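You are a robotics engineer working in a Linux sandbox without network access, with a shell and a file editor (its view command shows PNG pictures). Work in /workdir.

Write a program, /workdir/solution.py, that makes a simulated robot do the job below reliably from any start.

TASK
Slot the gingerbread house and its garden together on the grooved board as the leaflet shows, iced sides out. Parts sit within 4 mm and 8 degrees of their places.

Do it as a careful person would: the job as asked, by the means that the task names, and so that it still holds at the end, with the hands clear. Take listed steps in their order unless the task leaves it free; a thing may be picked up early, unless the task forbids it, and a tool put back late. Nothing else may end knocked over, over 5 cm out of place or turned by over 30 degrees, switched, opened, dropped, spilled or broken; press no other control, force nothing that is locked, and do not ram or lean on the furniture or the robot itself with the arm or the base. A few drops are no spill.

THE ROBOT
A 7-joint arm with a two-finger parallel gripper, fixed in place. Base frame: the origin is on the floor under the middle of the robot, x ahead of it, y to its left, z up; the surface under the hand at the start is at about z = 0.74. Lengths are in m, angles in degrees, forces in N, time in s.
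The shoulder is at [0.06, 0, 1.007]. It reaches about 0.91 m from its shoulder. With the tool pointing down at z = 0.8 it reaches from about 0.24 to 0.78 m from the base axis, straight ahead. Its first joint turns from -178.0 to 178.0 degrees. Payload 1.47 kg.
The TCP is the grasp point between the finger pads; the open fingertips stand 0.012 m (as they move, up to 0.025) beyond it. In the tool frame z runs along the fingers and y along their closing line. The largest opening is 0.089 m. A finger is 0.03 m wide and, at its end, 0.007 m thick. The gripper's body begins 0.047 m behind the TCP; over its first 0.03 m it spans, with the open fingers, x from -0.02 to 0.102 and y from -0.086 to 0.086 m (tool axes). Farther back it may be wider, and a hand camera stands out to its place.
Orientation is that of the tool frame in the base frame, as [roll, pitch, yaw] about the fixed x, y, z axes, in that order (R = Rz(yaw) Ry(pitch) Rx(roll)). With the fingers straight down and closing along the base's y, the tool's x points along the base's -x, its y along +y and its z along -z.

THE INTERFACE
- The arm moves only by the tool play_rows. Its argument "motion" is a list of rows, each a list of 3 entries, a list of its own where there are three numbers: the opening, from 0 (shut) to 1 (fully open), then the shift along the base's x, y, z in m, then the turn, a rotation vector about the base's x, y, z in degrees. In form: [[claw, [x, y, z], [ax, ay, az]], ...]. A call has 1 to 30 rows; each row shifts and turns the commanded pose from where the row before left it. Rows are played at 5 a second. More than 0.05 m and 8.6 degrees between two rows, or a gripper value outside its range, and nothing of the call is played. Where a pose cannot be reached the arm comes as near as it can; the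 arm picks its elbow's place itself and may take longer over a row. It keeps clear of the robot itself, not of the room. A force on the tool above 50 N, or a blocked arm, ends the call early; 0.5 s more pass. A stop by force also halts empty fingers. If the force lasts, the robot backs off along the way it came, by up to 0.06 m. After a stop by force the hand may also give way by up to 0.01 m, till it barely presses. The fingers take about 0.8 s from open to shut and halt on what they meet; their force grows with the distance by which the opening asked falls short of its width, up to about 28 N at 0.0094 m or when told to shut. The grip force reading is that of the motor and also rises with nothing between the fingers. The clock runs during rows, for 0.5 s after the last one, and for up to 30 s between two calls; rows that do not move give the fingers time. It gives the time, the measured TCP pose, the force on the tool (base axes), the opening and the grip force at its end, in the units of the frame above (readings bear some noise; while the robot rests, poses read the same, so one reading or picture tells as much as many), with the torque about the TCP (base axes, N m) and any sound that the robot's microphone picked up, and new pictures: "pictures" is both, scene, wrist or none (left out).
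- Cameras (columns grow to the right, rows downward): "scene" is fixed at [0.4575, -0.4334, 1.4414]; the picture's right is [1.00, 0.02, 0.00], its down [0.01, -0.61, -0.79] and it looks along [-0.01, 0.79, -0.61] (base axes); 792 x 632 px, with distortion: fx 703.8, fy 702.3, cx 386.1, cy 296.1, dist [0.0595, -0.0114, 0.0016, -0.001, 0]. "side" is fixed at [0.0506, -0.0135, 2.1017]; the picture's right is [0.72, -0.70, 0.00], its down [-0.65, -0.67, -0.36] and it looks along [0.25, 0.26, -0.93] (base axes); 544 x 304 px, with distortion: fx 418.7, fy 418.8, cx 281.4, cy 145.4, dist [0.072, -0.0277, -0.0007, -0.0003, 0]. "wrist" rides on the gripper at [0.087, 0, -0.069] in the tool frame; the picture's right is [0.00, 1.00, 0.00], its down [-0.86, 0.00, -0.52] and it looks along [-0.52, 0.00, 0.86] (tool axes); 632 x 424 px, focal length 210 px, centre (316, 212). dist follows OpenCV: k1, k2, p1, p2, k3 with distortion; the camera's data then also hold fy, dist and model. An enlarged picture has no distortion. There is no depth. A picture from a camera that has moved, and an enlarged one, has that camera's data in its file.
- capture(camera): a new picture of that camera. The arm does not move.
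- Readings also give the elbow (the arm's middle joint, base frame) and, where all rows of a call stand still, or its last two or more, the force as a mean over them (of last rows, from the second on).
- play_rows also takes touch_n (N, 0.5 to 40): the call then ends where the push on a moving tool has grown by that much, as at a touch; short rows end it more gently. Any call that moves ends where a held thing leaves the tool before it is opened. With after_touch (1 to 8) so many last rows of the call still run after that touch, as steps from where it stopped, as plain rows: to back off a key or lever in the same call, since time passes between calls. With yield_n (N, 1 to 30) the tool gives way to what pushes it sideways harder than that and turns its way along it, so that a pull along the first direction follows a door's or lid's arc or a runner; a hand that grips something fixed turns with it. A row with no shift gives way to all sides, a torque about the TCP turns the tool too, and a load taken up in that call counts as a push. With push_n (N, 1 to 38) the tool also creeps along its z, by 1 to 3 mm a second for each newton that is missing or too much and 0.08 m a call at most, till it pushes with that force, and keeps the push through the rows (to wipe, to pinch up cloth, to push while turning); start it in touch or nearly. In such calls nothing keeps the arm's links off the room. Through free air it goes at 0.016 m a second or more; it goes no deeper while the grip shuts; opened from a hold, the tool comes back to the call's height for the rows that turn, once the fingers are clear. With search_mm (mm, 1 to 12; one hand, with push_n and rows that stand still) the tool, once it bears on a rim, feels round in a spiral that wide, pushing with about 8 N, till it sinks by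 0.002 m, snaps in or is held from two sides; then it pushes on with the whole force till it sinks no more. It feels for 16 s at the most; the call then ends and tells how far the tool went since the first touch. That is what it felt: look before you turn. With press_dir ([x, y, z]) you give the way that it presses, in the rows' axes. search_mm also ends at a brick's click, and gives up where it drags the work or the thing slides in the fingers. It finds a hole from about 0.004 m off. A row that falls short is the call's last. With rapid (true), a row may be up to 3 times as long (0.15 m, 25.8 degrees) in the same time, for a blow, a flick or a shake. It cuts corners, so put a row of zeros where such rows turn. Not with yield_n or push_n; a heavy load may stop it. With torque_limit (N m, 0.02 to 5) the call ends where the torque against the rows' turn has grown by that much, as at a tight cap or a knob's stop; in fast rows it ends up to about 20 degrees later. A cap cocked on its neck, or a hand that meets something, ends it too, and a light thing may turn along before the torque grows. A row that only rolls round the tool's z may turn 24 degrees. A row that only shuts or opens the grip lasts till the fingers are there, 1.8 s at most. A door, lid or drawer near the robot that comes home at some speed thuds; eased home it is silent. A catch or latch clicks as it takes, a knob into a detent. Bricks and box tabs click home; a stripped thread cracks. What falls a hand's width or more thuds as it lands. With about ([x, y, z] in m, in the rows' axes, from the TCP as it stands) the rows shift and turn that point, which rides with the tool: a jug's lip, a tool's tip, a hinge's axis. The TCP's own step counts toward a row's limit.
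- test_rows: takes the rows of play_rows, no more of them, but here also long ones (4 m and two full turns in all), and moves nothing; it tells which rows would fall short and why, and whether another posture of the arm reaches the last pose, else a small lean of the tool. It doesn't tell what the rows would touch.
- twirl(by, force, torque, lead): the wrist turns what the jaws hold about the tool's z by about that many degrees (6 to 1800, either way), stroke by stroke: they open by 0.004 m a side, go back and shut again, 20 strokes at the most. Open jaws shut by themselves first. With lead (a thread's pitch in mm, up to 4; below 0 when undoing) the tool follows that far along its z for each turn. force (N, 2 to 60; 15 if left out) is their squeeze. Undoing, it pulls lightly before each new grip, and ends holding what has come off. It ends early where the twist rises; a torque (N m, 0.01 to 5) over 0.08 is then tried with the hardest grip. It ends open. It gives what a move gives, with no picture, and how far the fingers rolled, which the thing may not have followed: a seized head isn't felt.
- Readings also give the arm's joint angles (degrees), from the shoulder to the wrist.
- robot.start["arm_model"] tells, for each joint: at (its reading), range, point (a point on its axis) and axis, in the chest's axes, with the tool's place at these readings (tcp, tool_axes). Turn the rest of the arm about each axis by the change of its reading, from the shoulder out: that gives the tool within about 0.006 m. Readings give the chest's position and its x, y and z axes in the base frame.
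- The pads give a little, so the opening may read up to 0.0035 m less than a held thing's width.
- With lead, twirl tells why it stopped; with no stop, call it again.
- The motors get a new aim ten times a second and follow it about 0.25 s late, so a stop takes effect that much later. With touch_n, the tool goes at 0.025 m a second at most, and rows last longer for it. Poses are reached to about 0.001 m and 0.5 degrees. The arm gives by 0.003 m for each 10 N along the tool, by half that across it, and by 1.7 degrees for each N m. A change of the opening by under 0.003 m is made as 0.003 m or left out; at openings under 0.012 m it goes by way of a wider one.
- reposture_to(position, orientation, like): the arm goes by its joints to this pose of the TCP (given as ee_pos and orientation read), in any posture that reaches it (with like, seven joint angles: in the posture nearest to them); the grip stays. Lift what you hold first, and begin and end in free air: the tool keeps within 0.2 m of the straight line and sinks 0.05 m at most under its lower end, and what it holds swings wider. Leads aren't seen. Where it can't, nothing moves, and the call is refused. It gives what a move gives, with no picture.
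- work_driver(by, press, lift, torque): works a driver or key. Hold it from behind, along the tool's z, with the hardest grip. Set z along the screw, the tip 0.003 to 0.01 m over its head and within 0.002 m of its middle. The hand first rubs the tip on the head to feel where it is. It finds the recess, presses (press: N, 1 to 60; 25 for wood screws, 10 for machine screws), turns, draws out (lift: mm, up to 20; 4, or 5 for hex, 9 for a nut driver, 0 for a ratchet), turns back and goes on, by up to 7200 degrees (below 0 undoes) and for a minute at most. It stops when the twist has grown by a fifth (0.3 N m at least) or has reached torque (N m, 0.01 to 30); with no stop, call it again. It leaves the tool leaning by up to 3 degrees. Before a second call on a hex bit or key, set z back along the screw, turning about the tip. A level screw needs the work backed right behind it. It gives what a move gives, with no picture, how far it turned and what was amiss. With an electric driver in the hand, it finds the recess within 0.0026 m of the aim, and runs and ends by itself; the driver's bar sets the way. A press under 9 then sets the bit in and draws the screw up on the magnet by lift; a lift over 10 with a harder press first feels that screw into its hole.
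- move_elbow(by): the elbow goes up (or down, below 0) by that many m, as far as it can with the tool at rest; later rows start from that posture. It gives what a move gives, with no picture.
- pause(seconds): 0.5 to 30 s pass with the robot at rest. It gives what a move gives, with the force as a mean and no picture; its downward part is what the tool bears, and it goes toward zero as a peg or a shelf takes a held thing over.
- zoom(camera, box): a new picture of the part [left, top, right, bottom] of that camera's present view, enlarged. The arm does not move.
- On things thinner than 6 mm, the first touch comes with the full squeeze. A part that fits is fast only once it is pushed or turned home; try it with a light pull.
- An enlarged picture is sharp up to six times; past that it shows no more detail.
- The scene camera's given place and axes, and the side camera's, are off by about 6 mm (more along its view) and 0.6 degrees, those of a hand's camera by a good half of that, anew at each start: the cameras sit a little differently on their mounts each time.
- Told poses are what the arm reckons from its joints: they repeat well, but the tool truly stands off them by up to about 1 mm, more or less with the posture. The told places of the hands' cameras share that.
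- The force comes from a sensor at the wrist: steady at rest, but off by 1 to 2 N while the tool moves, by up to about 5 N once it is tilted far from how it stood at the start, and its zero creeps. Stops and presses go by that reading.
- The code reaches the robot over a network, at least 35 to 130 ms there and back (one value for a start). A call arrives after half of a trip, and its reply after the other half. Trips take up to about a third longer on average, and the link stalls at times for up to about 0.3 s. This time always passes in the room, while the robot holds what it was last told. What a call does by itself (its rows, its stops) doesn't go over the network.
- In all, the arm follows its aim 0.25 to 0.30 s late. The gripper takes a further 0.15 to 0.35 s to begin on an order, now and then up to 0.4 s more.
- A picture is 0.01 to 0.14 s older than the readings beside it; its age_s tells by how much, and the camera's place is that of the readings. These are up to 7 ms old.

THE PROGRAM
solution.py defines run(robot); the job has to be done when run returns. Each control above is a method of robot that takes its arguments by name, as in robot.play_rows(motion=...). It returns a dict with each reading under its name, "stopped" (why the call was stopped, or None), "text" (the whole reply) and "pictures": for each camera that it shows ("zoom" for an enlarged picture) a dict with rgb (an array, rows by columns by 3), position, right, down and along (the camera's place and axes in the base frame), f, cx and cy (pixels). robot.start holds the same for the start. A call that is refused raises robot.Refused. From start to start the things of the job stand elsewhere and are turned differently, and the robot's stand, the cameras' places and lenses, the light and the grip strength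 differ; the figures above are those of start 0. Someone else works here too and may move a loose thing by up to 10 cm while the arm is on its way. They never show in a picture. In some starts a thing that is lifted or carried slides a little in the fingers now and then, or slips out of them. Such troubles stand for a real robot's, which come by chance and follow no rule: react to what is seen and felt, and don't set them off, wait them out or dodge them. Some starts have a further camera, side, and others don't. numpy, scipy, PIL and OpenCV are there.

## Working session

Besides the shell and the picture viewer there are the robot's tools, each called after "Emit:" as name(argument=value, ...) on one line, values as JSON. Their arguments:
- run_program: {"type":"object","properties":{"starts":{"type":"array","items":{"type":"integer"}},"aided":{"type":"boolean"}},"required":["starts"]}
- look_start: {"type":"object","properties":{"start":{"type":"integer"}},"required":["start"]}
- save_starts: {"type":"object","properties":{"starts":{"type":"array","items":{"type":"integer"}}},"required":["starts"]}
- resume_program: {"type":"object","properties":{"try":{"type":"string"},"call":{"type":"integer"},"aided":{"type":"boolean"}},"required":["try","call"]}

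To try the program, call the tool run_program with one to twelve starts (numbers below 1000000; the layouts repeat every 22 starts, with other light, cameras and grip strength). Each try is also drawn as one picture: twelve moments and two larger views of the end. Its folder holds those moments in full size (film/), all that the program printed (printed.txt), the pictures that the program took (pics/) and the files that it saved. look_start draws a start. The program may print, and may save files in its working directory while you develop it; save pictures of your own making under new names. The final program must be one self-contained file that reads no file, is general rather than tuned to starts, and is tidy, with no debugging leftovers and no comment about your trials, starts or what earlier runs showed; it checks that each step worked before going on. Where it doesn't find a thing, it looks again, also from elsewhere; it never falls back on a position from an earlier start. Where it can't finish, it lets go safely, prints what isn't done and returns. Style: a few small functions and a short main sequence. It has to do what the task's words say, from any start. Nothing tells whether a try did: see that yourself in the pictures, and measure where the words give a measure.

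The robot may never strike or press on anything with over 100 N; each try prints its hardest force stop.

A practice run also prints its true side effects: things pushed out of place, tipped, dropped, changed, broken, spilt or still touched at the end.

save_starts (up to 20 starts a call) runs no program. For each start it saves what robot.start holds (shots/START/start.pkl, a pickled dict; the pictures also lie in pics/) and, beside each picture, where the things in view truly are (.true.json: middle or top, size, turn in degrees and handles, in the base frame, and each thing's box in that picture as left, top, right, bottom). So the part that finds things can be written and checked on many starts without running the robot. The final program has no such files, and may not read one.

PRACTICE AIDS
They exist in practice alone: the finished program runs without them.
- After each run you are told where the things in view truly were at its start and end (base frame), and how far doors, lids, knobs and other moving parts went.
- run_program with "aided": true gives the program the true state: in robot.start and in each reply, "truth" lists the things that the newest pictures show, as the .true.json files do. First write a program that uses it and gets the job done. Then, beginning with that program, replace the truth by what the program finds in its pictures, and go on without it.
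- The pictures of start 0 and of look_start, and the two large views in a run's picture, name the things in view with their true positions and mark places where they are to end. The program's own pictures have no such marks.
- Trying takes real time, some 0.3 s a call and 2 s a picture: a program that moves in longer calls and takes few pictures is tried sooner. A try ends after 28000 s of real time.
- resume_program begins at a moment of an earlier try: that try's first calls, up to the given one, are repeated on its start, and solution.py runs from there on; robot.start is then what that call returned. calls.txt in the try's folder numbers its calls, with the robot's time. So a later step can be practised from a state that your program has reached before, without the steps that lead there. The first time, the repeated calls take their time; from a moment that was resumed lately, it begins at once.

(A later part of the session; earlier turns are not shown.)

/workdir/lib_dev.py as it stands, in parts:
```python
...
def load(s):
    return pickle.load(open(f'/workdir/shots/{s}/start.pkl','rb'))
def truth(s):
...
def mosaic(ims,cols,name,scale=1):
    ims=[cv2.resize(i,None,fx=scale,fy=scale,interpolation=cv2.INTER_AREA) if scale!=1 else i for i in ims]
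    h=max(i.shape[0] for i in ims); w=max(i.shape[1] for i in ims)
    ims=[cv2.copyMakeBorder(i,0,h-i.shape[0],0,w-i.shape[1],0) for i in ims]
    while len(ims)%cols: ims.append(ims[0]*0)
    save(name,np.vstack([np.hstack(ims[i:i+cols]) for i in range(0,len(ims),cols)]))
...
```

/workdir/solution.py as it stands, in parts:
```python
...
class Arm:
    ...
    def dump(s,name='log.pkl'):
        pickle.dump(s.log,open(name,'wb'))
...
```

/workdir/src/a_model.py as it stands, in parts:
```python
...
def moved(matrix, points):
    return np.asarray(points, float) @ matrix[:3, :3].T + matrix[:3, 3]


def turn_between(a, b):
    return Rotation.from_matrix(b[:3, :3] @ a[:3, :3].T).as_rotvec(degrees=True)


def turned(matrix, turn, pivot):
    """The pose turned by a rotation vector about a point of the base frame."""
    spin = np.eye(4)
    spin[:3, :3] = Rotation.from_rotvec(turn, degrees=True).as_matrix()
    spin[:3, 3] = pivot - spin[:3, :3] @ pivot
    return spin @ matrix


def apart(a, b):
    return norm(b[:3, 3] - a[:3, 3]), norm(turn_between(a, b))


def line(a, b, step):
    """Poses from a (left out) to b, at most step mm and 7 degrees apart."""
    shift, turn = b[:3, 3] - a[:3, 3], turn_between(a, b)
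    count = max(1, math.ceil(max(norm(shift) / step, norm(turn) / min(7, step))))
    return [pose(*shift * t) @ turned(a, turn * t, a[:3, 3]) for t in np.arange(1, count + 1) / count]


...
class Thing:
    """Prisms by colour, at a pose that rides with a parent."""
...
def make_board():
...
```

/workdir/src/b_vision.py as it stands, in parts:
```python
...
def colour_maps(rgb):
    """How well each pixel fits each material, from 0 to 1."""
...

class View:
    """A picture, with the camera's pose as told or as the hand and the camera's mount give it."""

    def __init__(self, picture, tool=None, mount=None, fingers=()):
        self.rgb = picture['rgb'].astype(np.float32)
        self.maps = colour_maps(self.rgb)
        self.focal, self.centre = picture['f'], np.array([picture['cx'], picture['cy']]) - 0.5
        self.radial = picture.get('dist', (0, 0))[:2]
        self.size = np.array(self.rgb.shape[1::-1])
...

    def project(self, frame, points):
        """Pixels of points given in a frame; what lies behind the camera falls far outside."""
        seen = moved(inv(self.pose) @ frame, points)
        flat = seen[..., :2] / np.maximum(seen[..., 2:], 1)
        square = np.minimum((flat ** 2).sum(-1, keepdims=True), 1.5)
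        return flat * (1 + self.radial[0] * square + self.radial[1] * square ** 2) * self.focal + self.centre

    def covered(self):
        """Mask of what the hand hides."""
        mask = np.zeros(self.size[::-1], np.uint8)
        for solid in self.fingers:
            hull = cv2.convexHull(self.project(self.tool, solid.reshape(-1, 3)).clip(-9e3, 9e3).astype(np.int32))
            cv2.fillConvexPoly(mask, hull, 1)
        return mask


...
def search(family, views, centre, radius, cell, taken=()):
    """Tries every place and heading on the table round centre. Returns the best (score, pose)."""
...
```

View /workdir/pics/leaf.png

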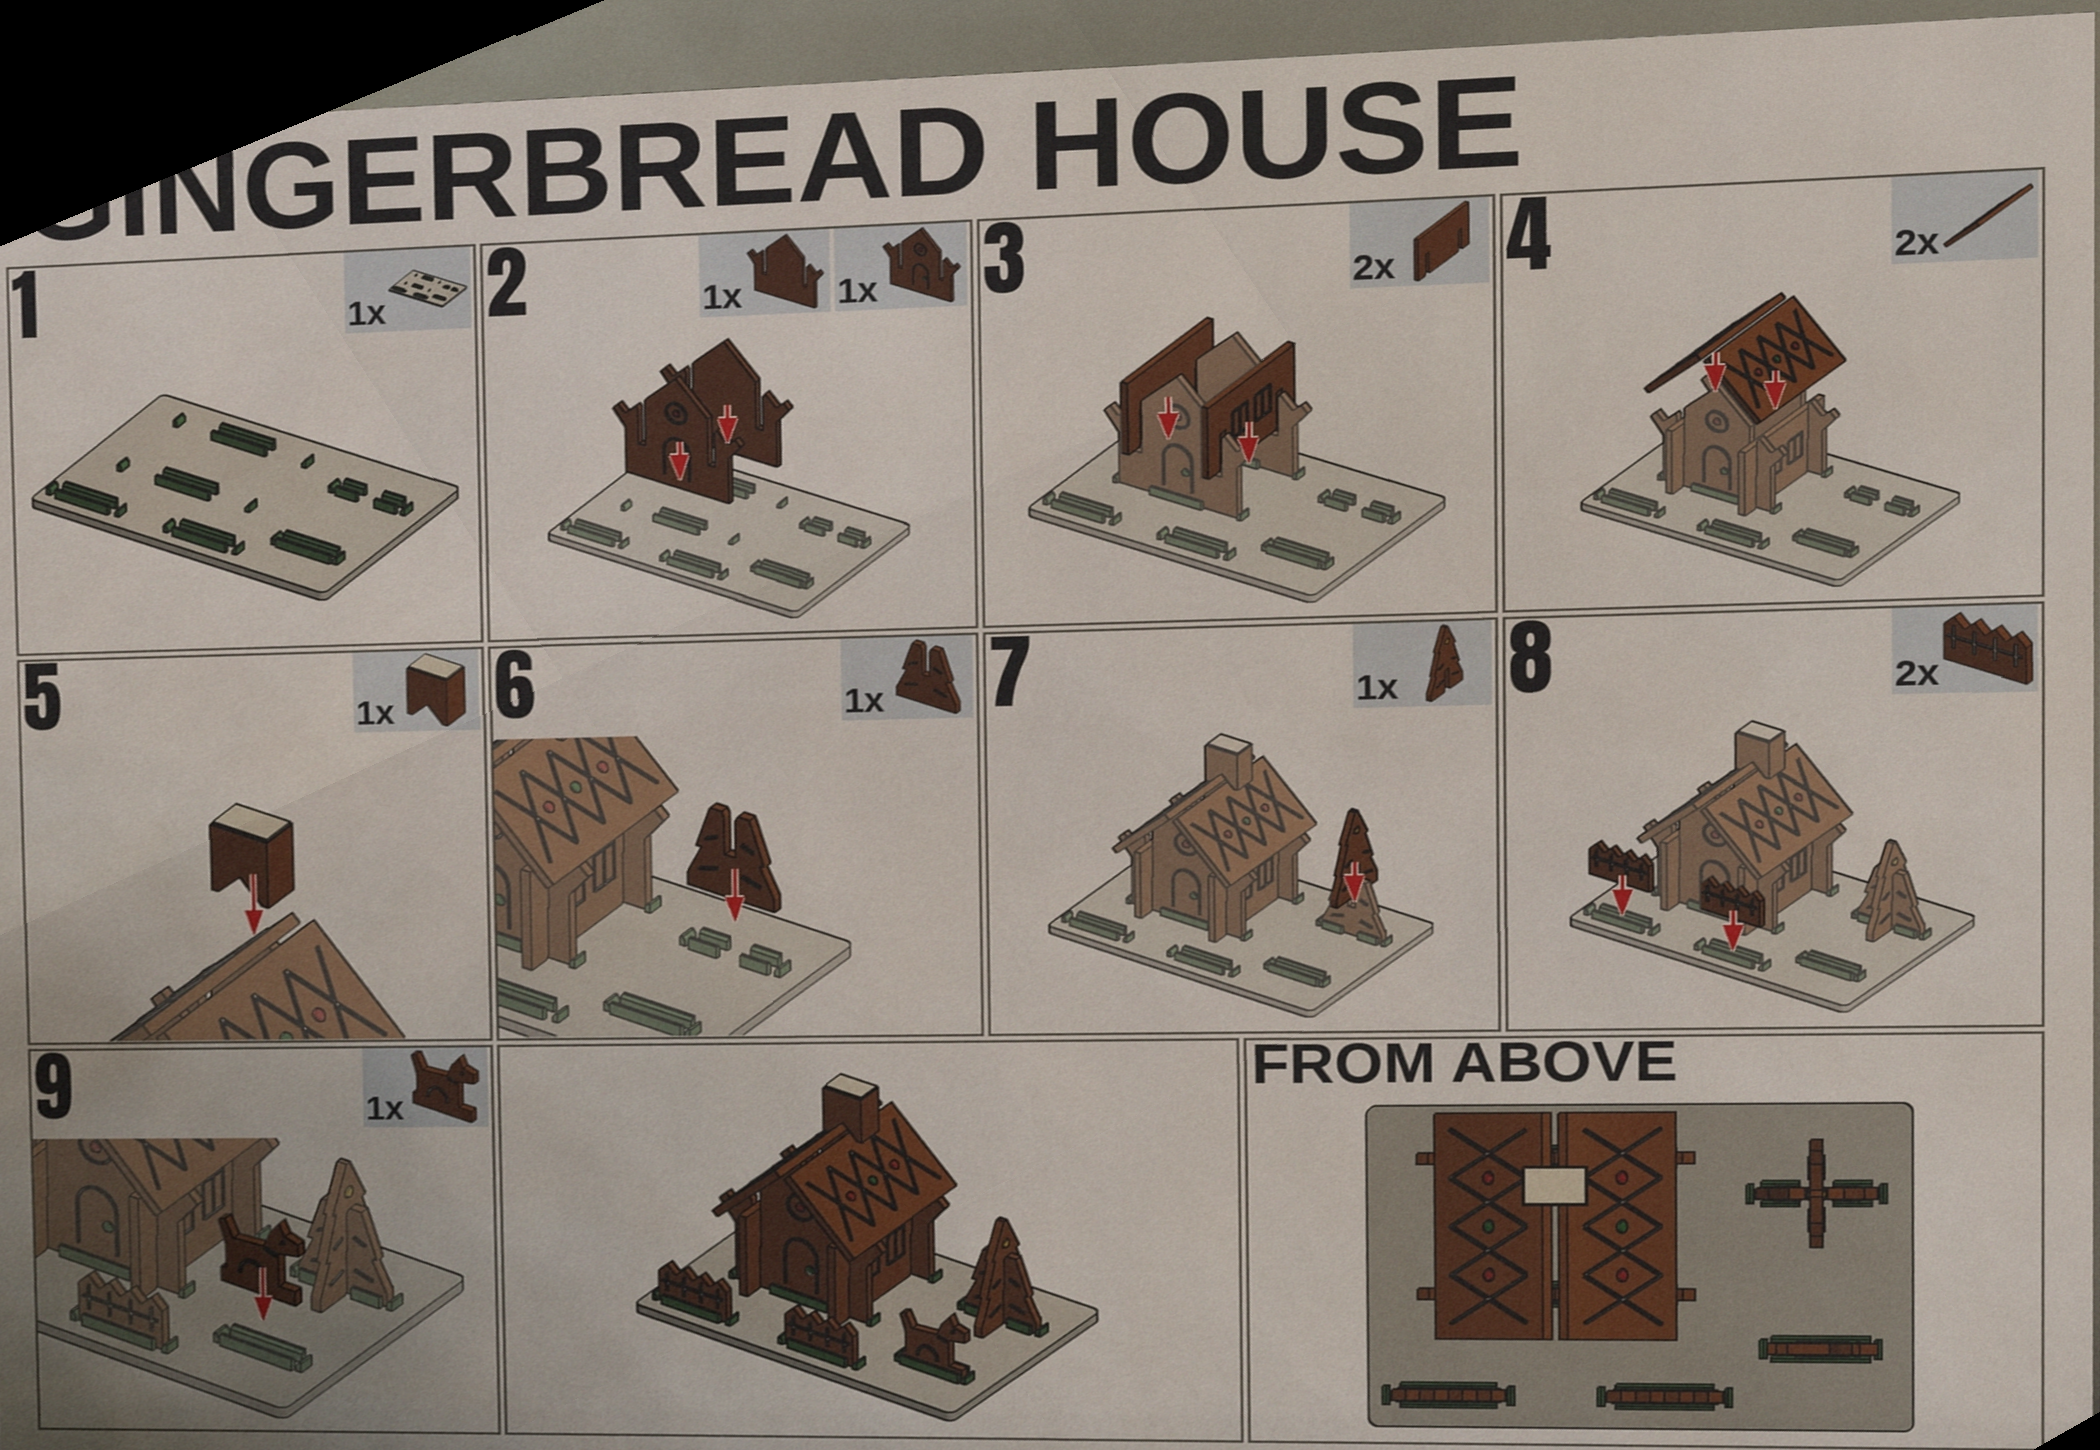

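```bash
cd /workdir && python -c "
from lib_dev import *
ims=[load(s)['pictures']['scene']['rgb'] for s in range(11)]
mosaic(ims,4,'m0',0.6)
for s in range(11):
    d=load(s); print(s,d['ee_pos'],d['orientation'],d['joint angles'],list(d['pictures']), np.round(d['pictures']['scene']['position'],2))
    for t in truth(s):
        if any(k in t['name'] for k in ('board','leaf','chim','gable')): print('    ',t['name'],t['centre'],t['size'],t['yaw'])
"; ls runs runs/006_start3; cat runs/006_start3/calls.txt | head -30
```

```text
0 [0.367, 0.1718, 1.0697] [-180.0, 0.0, 180.0] [63.2, -28.3, -26.3, 123.6, -12.2, 82.3, -138.6] ['scene', 'wrist', 'side'] [ 0.46 -0.43  1.44]
     grooved board [0.391, 0.315, 0.749] [0.3, 0.2, 0.019] -143.0
     gingerbread door gable [0.259, 0.678, 0.815] [0.154, 0.007, 0.135] -26.0
     gingerbread window gable [0.767, 0.24, 0.815] [0.154, 0.007, 0.135] -45.0
     gingerbread chimney [0.364, 0.514, 0.762] [0.036, 0.024, 0.044] -51.0
1 [0.1988, 0.3106, 1.0836] [-180.0, 0.0, -180.0] [63.5, -26.8, 1.9, 123.3, 0.9, 83.5, -114.9] ['scene', 'wrist', 'side'] [ 0.73 -0.71  1.64]
     grooved board [0.504, 0.338, 0.749] [0.3, 0.2, 0.019] -63.0
     gingerbread door gable [0.369, 0.636, 0.815] [0.154, 0.007, 0.135] -35.0
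     gingerbread window gable [0.819, 0.188, 0.815] [0.154, 0.007, 0.135] -57.0
     gingerbread chimney [0.152, 0.435, 0.762] [0.036, 0.024, 0.044] 103.0
2 [0.1312, 0.421, 1.0208] [179.9, 0.0, 180.0] [79.5, -9.8, 0.8, 118.6, 0.2, 71.1, -99.8] ['scene', 'wrist', 'side'] [ 0.38 -0.79  1.64]
     grooved board [0.483, 0.265, 0.749] [0.3, 0.2, 0.019] 46.0
     gingerbread door gable [0.376, 0.573, 0.815] [0.154, 0.007, 0.135] -28.0
     gingerbread window gable [0.746, 0.206, 0.815] [0.154, 0.007, 0.135] -24.0
     gingerbread chimney [0.07, 0.47, 0.762] [0.036, 0.024, 0.044] 17.0
3 [0.4392, 0.106, 1.0538] [-180.0, 0.1, -180.0] [89.9, -37.2, -55.7, 118.0, -30.1, 85.8, -137.0] ['scene', 'wrist', 'side'] [ 0.25 -0.7   1.6 ]
     grooved board [0.48, -0.044, 0.749] [0.3, 0.2, 0.019] -60.0
     gingerbread door gable [0.563, 0.246, 0.815] [0.154, 0.007, 0.135] -91.0
     gingerbread window gable [0.6, -0.315, 0.815] [0.154, 0.007, 0.135] -71.0
     gingerbread chimney [0.358, 0.394, 0.762] [0.036, 0.024, 0.044] -114.0
     leaflet [0.81, 0.032, 0.873] [0.42, 0.193, 0.265] -81.0
4 [0.0654, 0.4979, 1.0157] [-180.0, 0.0, 180.0] [89.2, 3.9, 0.2, 104.3, 0.0, 71.8, -90.6] ['scene', 'wrist', 'side'] [ 0.63 -0.31  1.44]
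     grooved board [0.457, 0.459, 0.749] [0.3, 0.2, 0.019] 42.0
     gingerbread door gable [0.293, 0.673, 0.815] [0.154, 0.007, 0.135] -30.0
     gingerbread window gable [0.724, 0.32, 0.815] [0.154, 0.007, 0.135] -38.0
     gingerbread chimney [0.439, 0.703, 0.762] [0.036, 0.024, 0.044] 179.0
5 [0.3978, 0.3566, 1.037] [-180.0, 0.0, -180.0] [46.0, 2.3, 0.6, 102.8, 0.0, 74.9, -133.4] ['scene', 'wrist', 'side'] [ 0.73 -0.52  1.43]
     grooved board [0.469, 0.28, 0.749] [0.3, 0.2, 0.019] 72.0
     gingerbread door gable [0.316, 0.507, 0.815] [0.154, 0.007, 0.135] -48.0
     gingerbread window gable [0.85, 0.119, 0.815] [0.154, 0.007, 0.135] -56.0
     gingerbread chimney [0.375, 0.611, 0.762] [0.036, 0.024, 0.044] 46.0
     leaflet [0.749, 0.449, 0.873] [0.42, 0.193, 0.265] -43.0
6 [0.3694, 0.1216, 0.9829] [-180.0, 0.0, -180.0] [72.8, -38.9, -42.0, 139.0, -26.0, 73.6, -134.5] ['scene', 'wrist', 'side'] [ 0.85 -0.6   2.26]
     grooved board [0.436, 0.378, 0.749] [0.3, 0.2, 0.019] 155.0
     gingerbread door gable [0.3, 0.624, 0.815] [0.154, 0.007, 0.135] -56.0
     gingerbread window gable [0.729, 0.245, 0.815] [0.154, 0.007, 0.135] -47.0
     gingerbread chimney [0.123, 0.713, 0.762] [0.036, 0.024, 0.044] -93.0
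7 [0.4584, 0.2739, 1.0104] [180.0, 0.0, -179.9] [29.9, 1.2, 4.7, 108.3, -0.1, 70.4, -145.5] ['scene', 'wrist', 'side'] [ 0.09 -0.44  1.54]
     grooved board [0.517, 0.13, 0.749] [0.3, 0.2, 0.019] 51.0
     gingerbread door gable [0.611, 0.473, 0.815] [0.154, 0.007, 0.135] -71.0
     gingerbread window gable [0.741, -0.189, 0.815] [0.154, 0.007, 0.135] -88.0
     gingerbread chimney [0.407, 0.595, 0.762] [0.036, 0.024, 0.044] 150.0
     leaflet [0.831, 0.175, 0.873] [0.42, 0.193, 0.265] -92.0
8 [0.4189, -0.3307, 1.0389] [-179.9, 0.0, 179.9] [-39.5, 1.7, -3.2, 103.2, 0.1, 75.1, 137.4] ['scene', 'wrist', 'side'] [0.3 0.5 1.5]
     grooved board [0.459, -0.229, 0.749] [0.3, 0.2, 0.019] 76.0
     gingerbread door gable [0.532, 0.126, 0.815] [0.154, 0.007, 0.135] -84.0
     gingerbread window gable [0.589, -0.517, 0.815] [0.154, 0.007, 0.135] -78.0
     gingerbread chimney [0.642, 0.102, 0.762] [0.036, 0.024, 0.044] 101.0
9 [0.2587, -0.2496, 1.0438] [180.0, 0.0, -180.0] [-50.5, -31.5, -0.8, 133.2, -0.4, 78.3, 128.9] ['scene', 'wrist', 'side'] [-0.23  0.63  1.74]
     grooved board [0.481, -0.099, 0.749] [0.3, 0.2, 0.019] 163.0
     gingerbread door gable [0.533, 0.189, 0.815] [0.154, 0.007, 0.135] -74.0
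     gingerbread window gable [0.647, -0.355, 0.815] [0.154, 0.007, 0.135] -84.0
     gingerbread chimney [0.544, 0.304, 0.762] [0.036, 0.024, 0.044] 14.0
10 [0.4151, 0.3358, 1.0368] [179.9, 0.0, 180.0] [41.8, 1.8, 1.7, 103.3, 0.0, 74.8, -136.6] ['scene', 'wrist', 'side'] [ 0.66 -0.4   1.41]
     grooved board [0.481, 0.419, 0.749] [0.3, 0.2, 0.019] -53.0
     gingerbread door gable [0.275, 0.614, 0.815] [0.154, 0.007, 0.135] -44.0
     gingerbread window gable [0.706, 0.288, 0.815] [0.154, 0.007, 0.135] -24.0
     gingerbread chimney [0.353, 0.674, 0.762] [0.036, 0.024, 0.044] -15.0
     leaflet [0.757, 0.517, 0.873] [0.42, 0.193, 0.265] -43.0
runs:
002_start0
003_start7
004_start3
005_start3
006_start3
007_start3

runs/006_start3:
calls.txt
film
film.png
log.pkl
pics
printed.txt
solution.py
1 1.8 s play_rows
2 8.5 s play_rows
3 10.0 s play_rows
4 11.2 s play_rows
5 12.2 s play_rows
6 13.1 s play_rows
7 14.1 s play_rows
8 15.0 s play_rows
9 15.1 s zoom
10 17.3 s play_rows
11 18.4 s play_rows
12 19.2 s play_rows
13 20.9 s play_rows
14 21.9 s play_rows
15 22.1 s capture
16 23.7 s play_rows
17 25.1 s play_rows
18 26.4 s play_rows
19 26.5 s capture
20 29.2 s play_rows
21 29.3 s zoom
22 31.3 s play_rows
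23 32.6 s play_rows
24 33.6 s play_rows
25 34.5 s play_rows
26 35.5 s play_rows
27 36.4 s play_rows
28 36.5 s capture
29 36.6 s zoom
30 38.0 s play_rows
```

View /workdir/pics/m0.png

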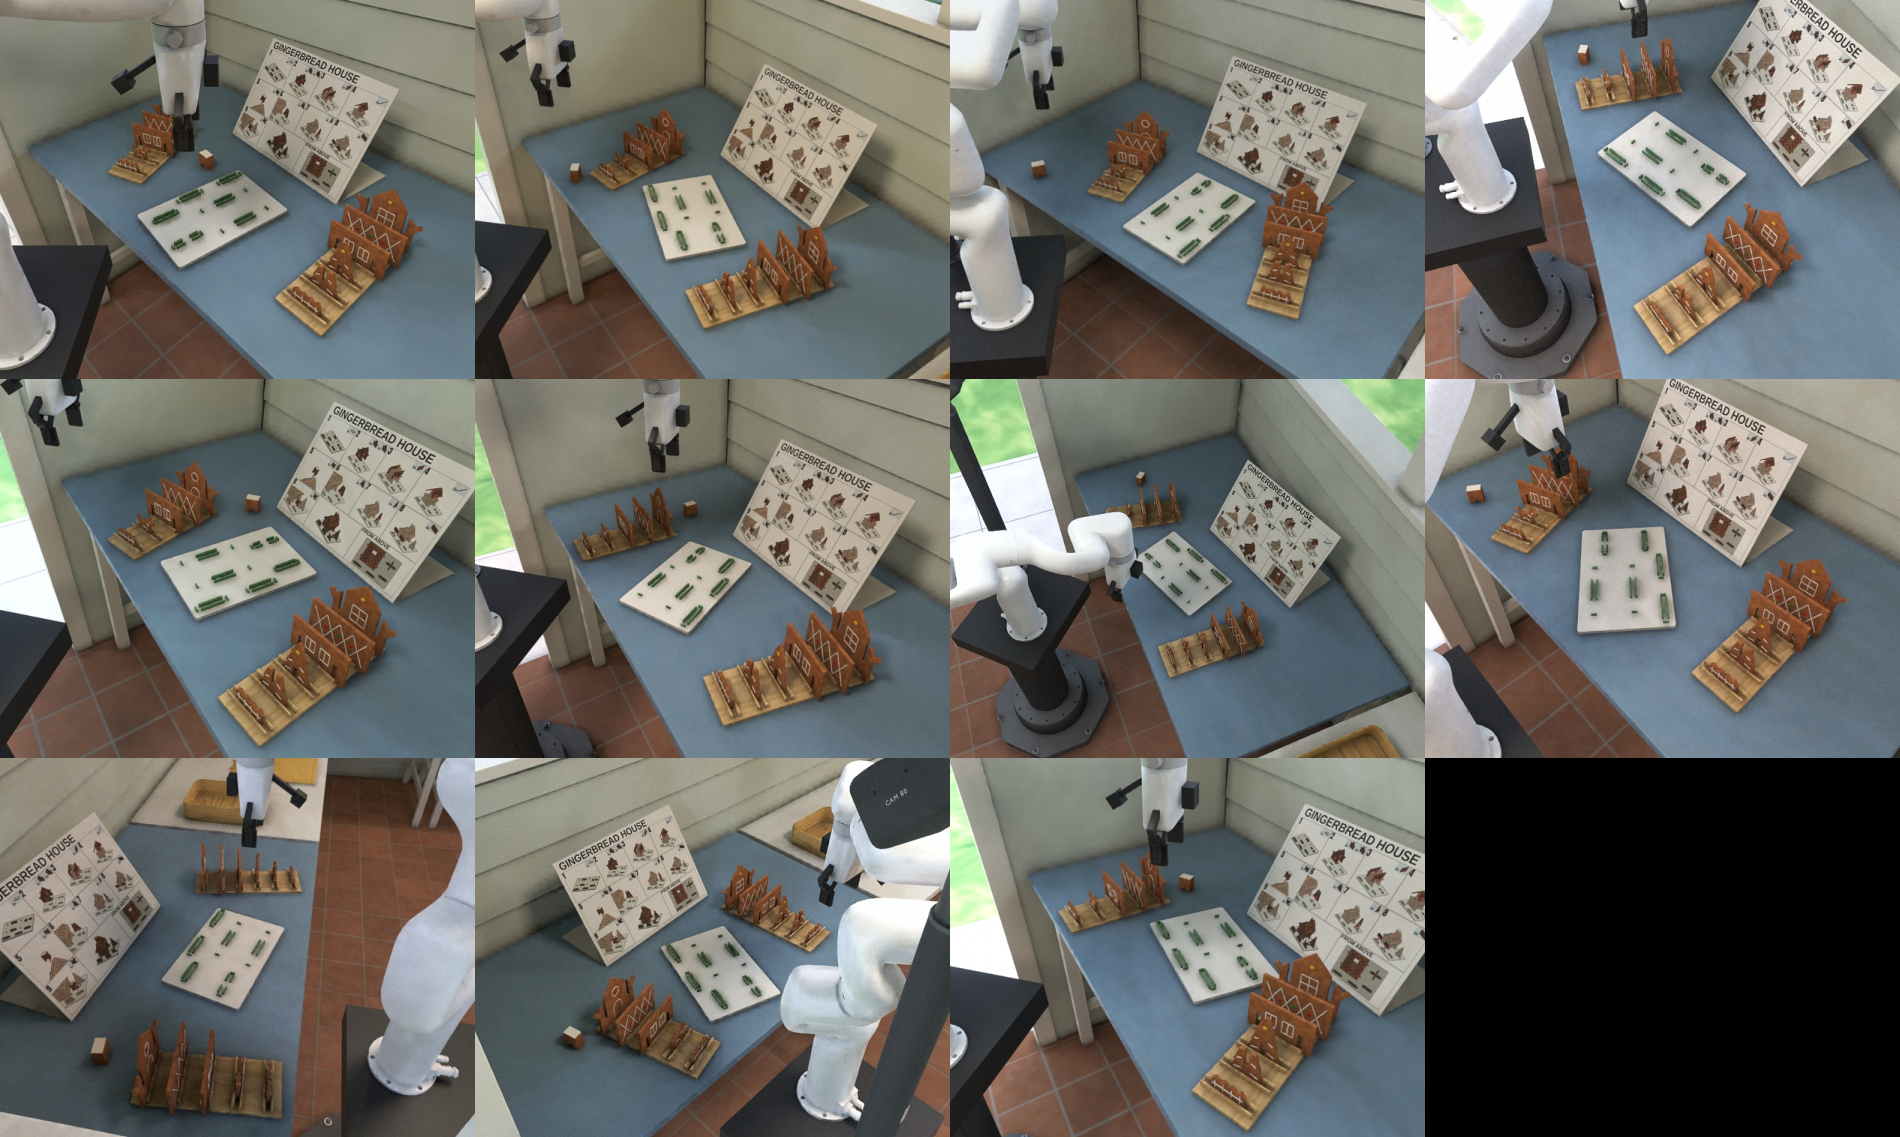

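```bash
cd /workdir && cat > src/c_arm.py <<'EOF'
# ---------------------------------------------------------------- the arm

SHOULDER = np.array([60, 0, 1007])
STRETCH = 632                           # the most that is asked of the arm, from shoulder to wrist
OPEN, TIP = 89, 22.5                    # the jaws' largest opening; shut fingertips beyond the TCP
DOWN = pose(rx=180)


class Trouble(Exception):
    """A step could not be done."""


def hand_boxes(opening):
    """The hand as boxes (x0, x1, y0, y1, z0, z1) in the tool frame; the last two are its camera."""
    half, tip, link = opening / 2, TIP - 10.5 * (opening / OPEN) ** 2, 55 + 0.35 * opening
    finger = [(-16, 16, half, half + 7, tip - 40, tip), (-8, 8, half + 7, half + 14, -14, tip - 8.5),
              (-14, 14, half, half + 17, -47, -14)]
    return np.array(finger + [(x0, x1, -y1, -y0, z0, z1) for x0, x1, y0, y1, z0, z1 in finger] + [
        (-7, 7, -link, link, -65, -38), (-27, 27, -53, 53, -70, -48), (-38, 38, -53, 53, -150, -70),
        (-58, -35, -20, 20, -120, -82), (-45, 45, -45, 45, -300, -150),
        (37, 90, -7, 7, -135, -90), (76, 110, -13, 13, -100, -66)])


def clearance(tool, opening, cloud):
    """The gap between the hand and the nearest of the points, or the table."""
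    boxes = hand_boxes(opening)
    points = moved(inv(tool), cloud)[:, None]
    gaps = norm(np.maximum(boxes[:, ::2] - points, points - boxes[:, 1::2]).clip(0), axis=2)
    lowest = np.minimum(boxes[:, ::2] * tool[2, :3], boxes[:, 1::2] * tool[2, :3]).sum(1).min() + tool[2, 3]
    return min(gaps.min(initial=100), lowest - TABLE_Z - 10)


def posture(tool):
    """How far the arm is stretched, and how far its last joint is rolled, at this pose."""
    x, y, z = (tool[:3, 3] - 247 * tool[:3, 2] - SHOULDER) @ tool[:3, :3]
    return math.hypot(z, math.hypot(x, y) - 76), math.degrees(math.atan2(y, x))


def within_reach(tool, pivot):
    """The pose, leant toward the robot about a point of the tool frame as far as the reach needs."""
    pivot = moved(tool, pivot)
    axis = np.cross(pivot - SHOULDER, (0, 0, 1))
    for _ in range(120):
        if posture(tool)[0] <= STRETCH:
            break
        tool = turned(tool, 0.5 * axis / norm(axis), pivot)
    return tool


def to_polar(tool):
    """Bearing, radius and height of a pose, with its roll and its two leans as seen from the first joint."""
    x, y, z = tool[:3, 3] - SHOULDER * (1, 1, 0)
    bearing = math.degrees(math.atan2(y, x))
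    axes = (pose(rz=-bearing) @ tool @ DOWN)[:3, :3]
    return np.array([bearing, math.hypot(x, y), z, *Rotation.from_matrix(axes).as_euler('zyx', degrees=True)])


def from_polar(bearing, radius, z, roll=0, lean_in=0, lean_aside=0):
    return (pose(*SHOULDER[:2], rz=bearing) @ pose(radius, 0, z, rx=lean_aside) @ pose(ry=lean_in) @ pose(rz=roll)
            @ DOWN)


class Arm:
    """Moves the hand, keeps track of the pose it was last told to take, and takes the pictures."""

    def __init__(self, robot):
        self.robot, self.opening = robot, OPEN
        self.hand = Thing('hand', {}, np.eye(4))
        self.take(robot.start)
        self.aim = self.hand.pose
        pictures = robot.start['pictures']
        self.cameras = {'wrist': Thing('camera', {}, inv(self.aim) @ told_pose(pictures['wrist'])),
                        'scene': Thing('camera', {}, told_pose(pictures['scene']))}
        self.last_views = {name: self.view(name, pictures[name]) for name in self.cameras}

    def take(self, reading):
        self.hand.local = pose(*np.multiply(reading['ee_pos'], 1000), *reading['orientation'])
        self.width, self.force = reading['width'] * 1000, np.array(reading['wrist_force'])

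    def follow(self, poses, settle=2, **options):
        """Goes through the poses. Returns False if something stopped the hand on the way."""
        poses = list(poses)
        poses = [self.aim] + poses + [poses[-1] if poses else self.aim] * settle
        for first in range(0, len(poses) - 1, 30):
            leg = poses[first:first + 31]
            rows = [[self.opening / OPEN, ((b - a)[:3, 3] / 1000).tolist(), turn_between(a, b).tolist()]
                    for a, b in zip(leg, leg[1:])]
            reading = self.robot.play_rows(motion=rows, **options)
            self.take(reading)
            self.aim = leg[-1]
            if reading['stopped']:
                passed = [p for a, b in zip(leg, leg[1:]) for p in line(a, b, 0.25)]
                self.aim = min(passed, key=lambda p: sum(apart(p, self.hand.pose)))
                return False
        return True

    def move(self, goal, step=10, **options):
        return self.follow(line(self.aim, goal, step), **options)

    def set_jaws(self, opening):
        self.opening = opening
        self.follow([], settle=3)

    def travel(self, goal, height, pivot=(0, 0, TIP)):
        """Up to the height, round the first joint at a modest radius, and down to the goal."""
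        start, end = to_polar(self.aim), to_polar(goal)
        above = [np.r_[stop[:2], max(stop[2], height), stop[3:]] for stop in (start, end)]
        inner = [np.r_[stop[0], np.clip(stop[1], 330, 520), stop[2:]] for stop in above]
        stops = [start, above[0], *inner, above[1], end]
        poses = [self.aim]
        for a, b in zip(stops, stops[1:]):
            count = math.ceil(np.max(np.abs(b - a) / (2.5, 22, 22, 6, 4, 4)))
            for stop in np.linspace(a, b, count + 1):
                poses += line(poses[-1], within_reach(from_polar(*stop), pivot), 45)
        if not self.follow(poses[1:]):
            raise Trouble('the hand was stopped on its way')

    def view(self, camera, picture):
        blockers = [moved(self.hand.pose, box(*limits)) for limits in hand_boxes(self.width)]
        if camera == 'wrist':
            return View(picture, self.cameras[camera], self.hand.pose, blockers[:-2])
        return View(picture, self.cameras[camera], np.eye(4), blockers)

    def look(self, camera='wrist'):
        self.last_views[camera] = self.view(camera, self.robot.capture(camera=camera)['pictures'][camera])
        return self.last_views[camera]


EOF
python - <<'EOF'
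import re
s=open('/workdir/src/b_vision.py').read()
old=s[s.index('class View:'):s.index('    def project(self')]
new='''def told_pose(picture):
    matrix = np.eye(4)
    matrix[:3] = np.stack([picture[key] for key in ('right', 'down', 'along', 'position')], 1) * (1, 1, 1, 1000)
    return matrix


class View:
    """A picture by a camera that rides on a carrier; blockers are convex solids that hide things from it."""

    def __init__(self, picture, camera, carrier, blockers):
        self.rgb = picture['rgb'].astype(np.float32)
        self.maps = colour_maps(self.rgb)
        self.focal = np.array([picture['f'], picture.get('fy', picture['f'])])
        self.centre = np.array([picture['cx'], picture['cy']]) - 0.5
        self.radial = picture.get('dist', (0, 0))[:2]
        self.size = np.array(self.rgb.shape[1::-1])
        self.camera, self.carrier, self.blockers = camera, carrier, blockers

    @property
    def pose(self):
        return self.carrier @ self.camera.local

'''
s=s.replace(old,new)
s=s.replace('''        for solid in self.fingers:
            hull = cv2.convexHull(self.project(self.tool, solid.reshape(-1, 3)).clip(-9e3, 9e3).astype(np.int32))''','''        for solid in self.blockers:
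            hull = cv2.convexHull(self.project(np.eye(4), solid.reshape(-1, 3)).clip(-9e4, 9e4).astype(np.int32))''')
open('/workdir/src/b_vision.py','w').write(s)
EOF
cat > main.py <<'EOF'
def run(robot):
    import pickle
    log=[]
    arm=Arm(robot)
    def keep(tag,cam='wrist'):
        r=robot.capture(camera=cam)
        log.append(dict(tag=tag,cam=cam,pic=r['pictures'][cam],tool=arm.hand.pose,width=arm.width,truth=r.get('truth'),q=r.get('joint angles')))
        print(tag,np.round(to_polar(arm.hand.pose)),np.round(posture(arm.hand.pose)),np.round(apart(arm.aim,arm.hand.pose),1),r.get('joint angles'))
    board=make_board()
    sc,P=search([board],[arm.last_views['scene']],(450,100),700,8)
    b,r=to_polar(P@DOWN)[:2]
    arm.opening=30
    order=(30,0,-30) if to_polar(arm.aim)[0]>b else (-30,0,30)
    for d in order:
        arm.travel(from_polar(b+d,450,1050,0,-40),1000); keep('survey')
    keep('scene','scene')
    for roll,lean in ((-120,0),(-40,0),(40,0),(120,0)):
        t=from_polar(b,r-30,900,roll,lean)
        arm.travel(t,900) if roll==-120 else arm.move(t,40)
        keep('cal')
    pickle.dump(dict(log=log,start=robot.start),open('log.pkl','wb'))
EOF
cat src/*.py main.py > solution.py; python -c "
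import solution as S, numpy as np
for a in [(10,400,900,100,-20,15),(-30,500,1000,-160,30,-25)]:
    T=S.from_polar(*a); print(np.round(S.to_polar(T),2),S.posture(T),np.round(T[:3,2],2))
print(np.round(S.from_polar(0,450,1050,0,-40),2))
"
```

```text
[ 10. 400. 900. 100. -20.  15.] (265.973491336273, 104.64938221058352) [ 0.29  0.3  -0.91]
[ -30.  500. 1000. -160.   30.  -25.] (609.3588880255267, -160.38859013064493) [-0.62 -0.07 -0.78]
[[ 7.70e-01 -0.00e+00  6.40e-01  5.10e+02]
 [ 0.00e+00 -1.00e+00 -0.00e+00  0.00e+00]
 [ 6.40e-01  0.00e+00 -7.70e-01  1.05e+03]
 [ 0.00e+00  0.00e+00  0.00e+00  1.00e+00]]
```

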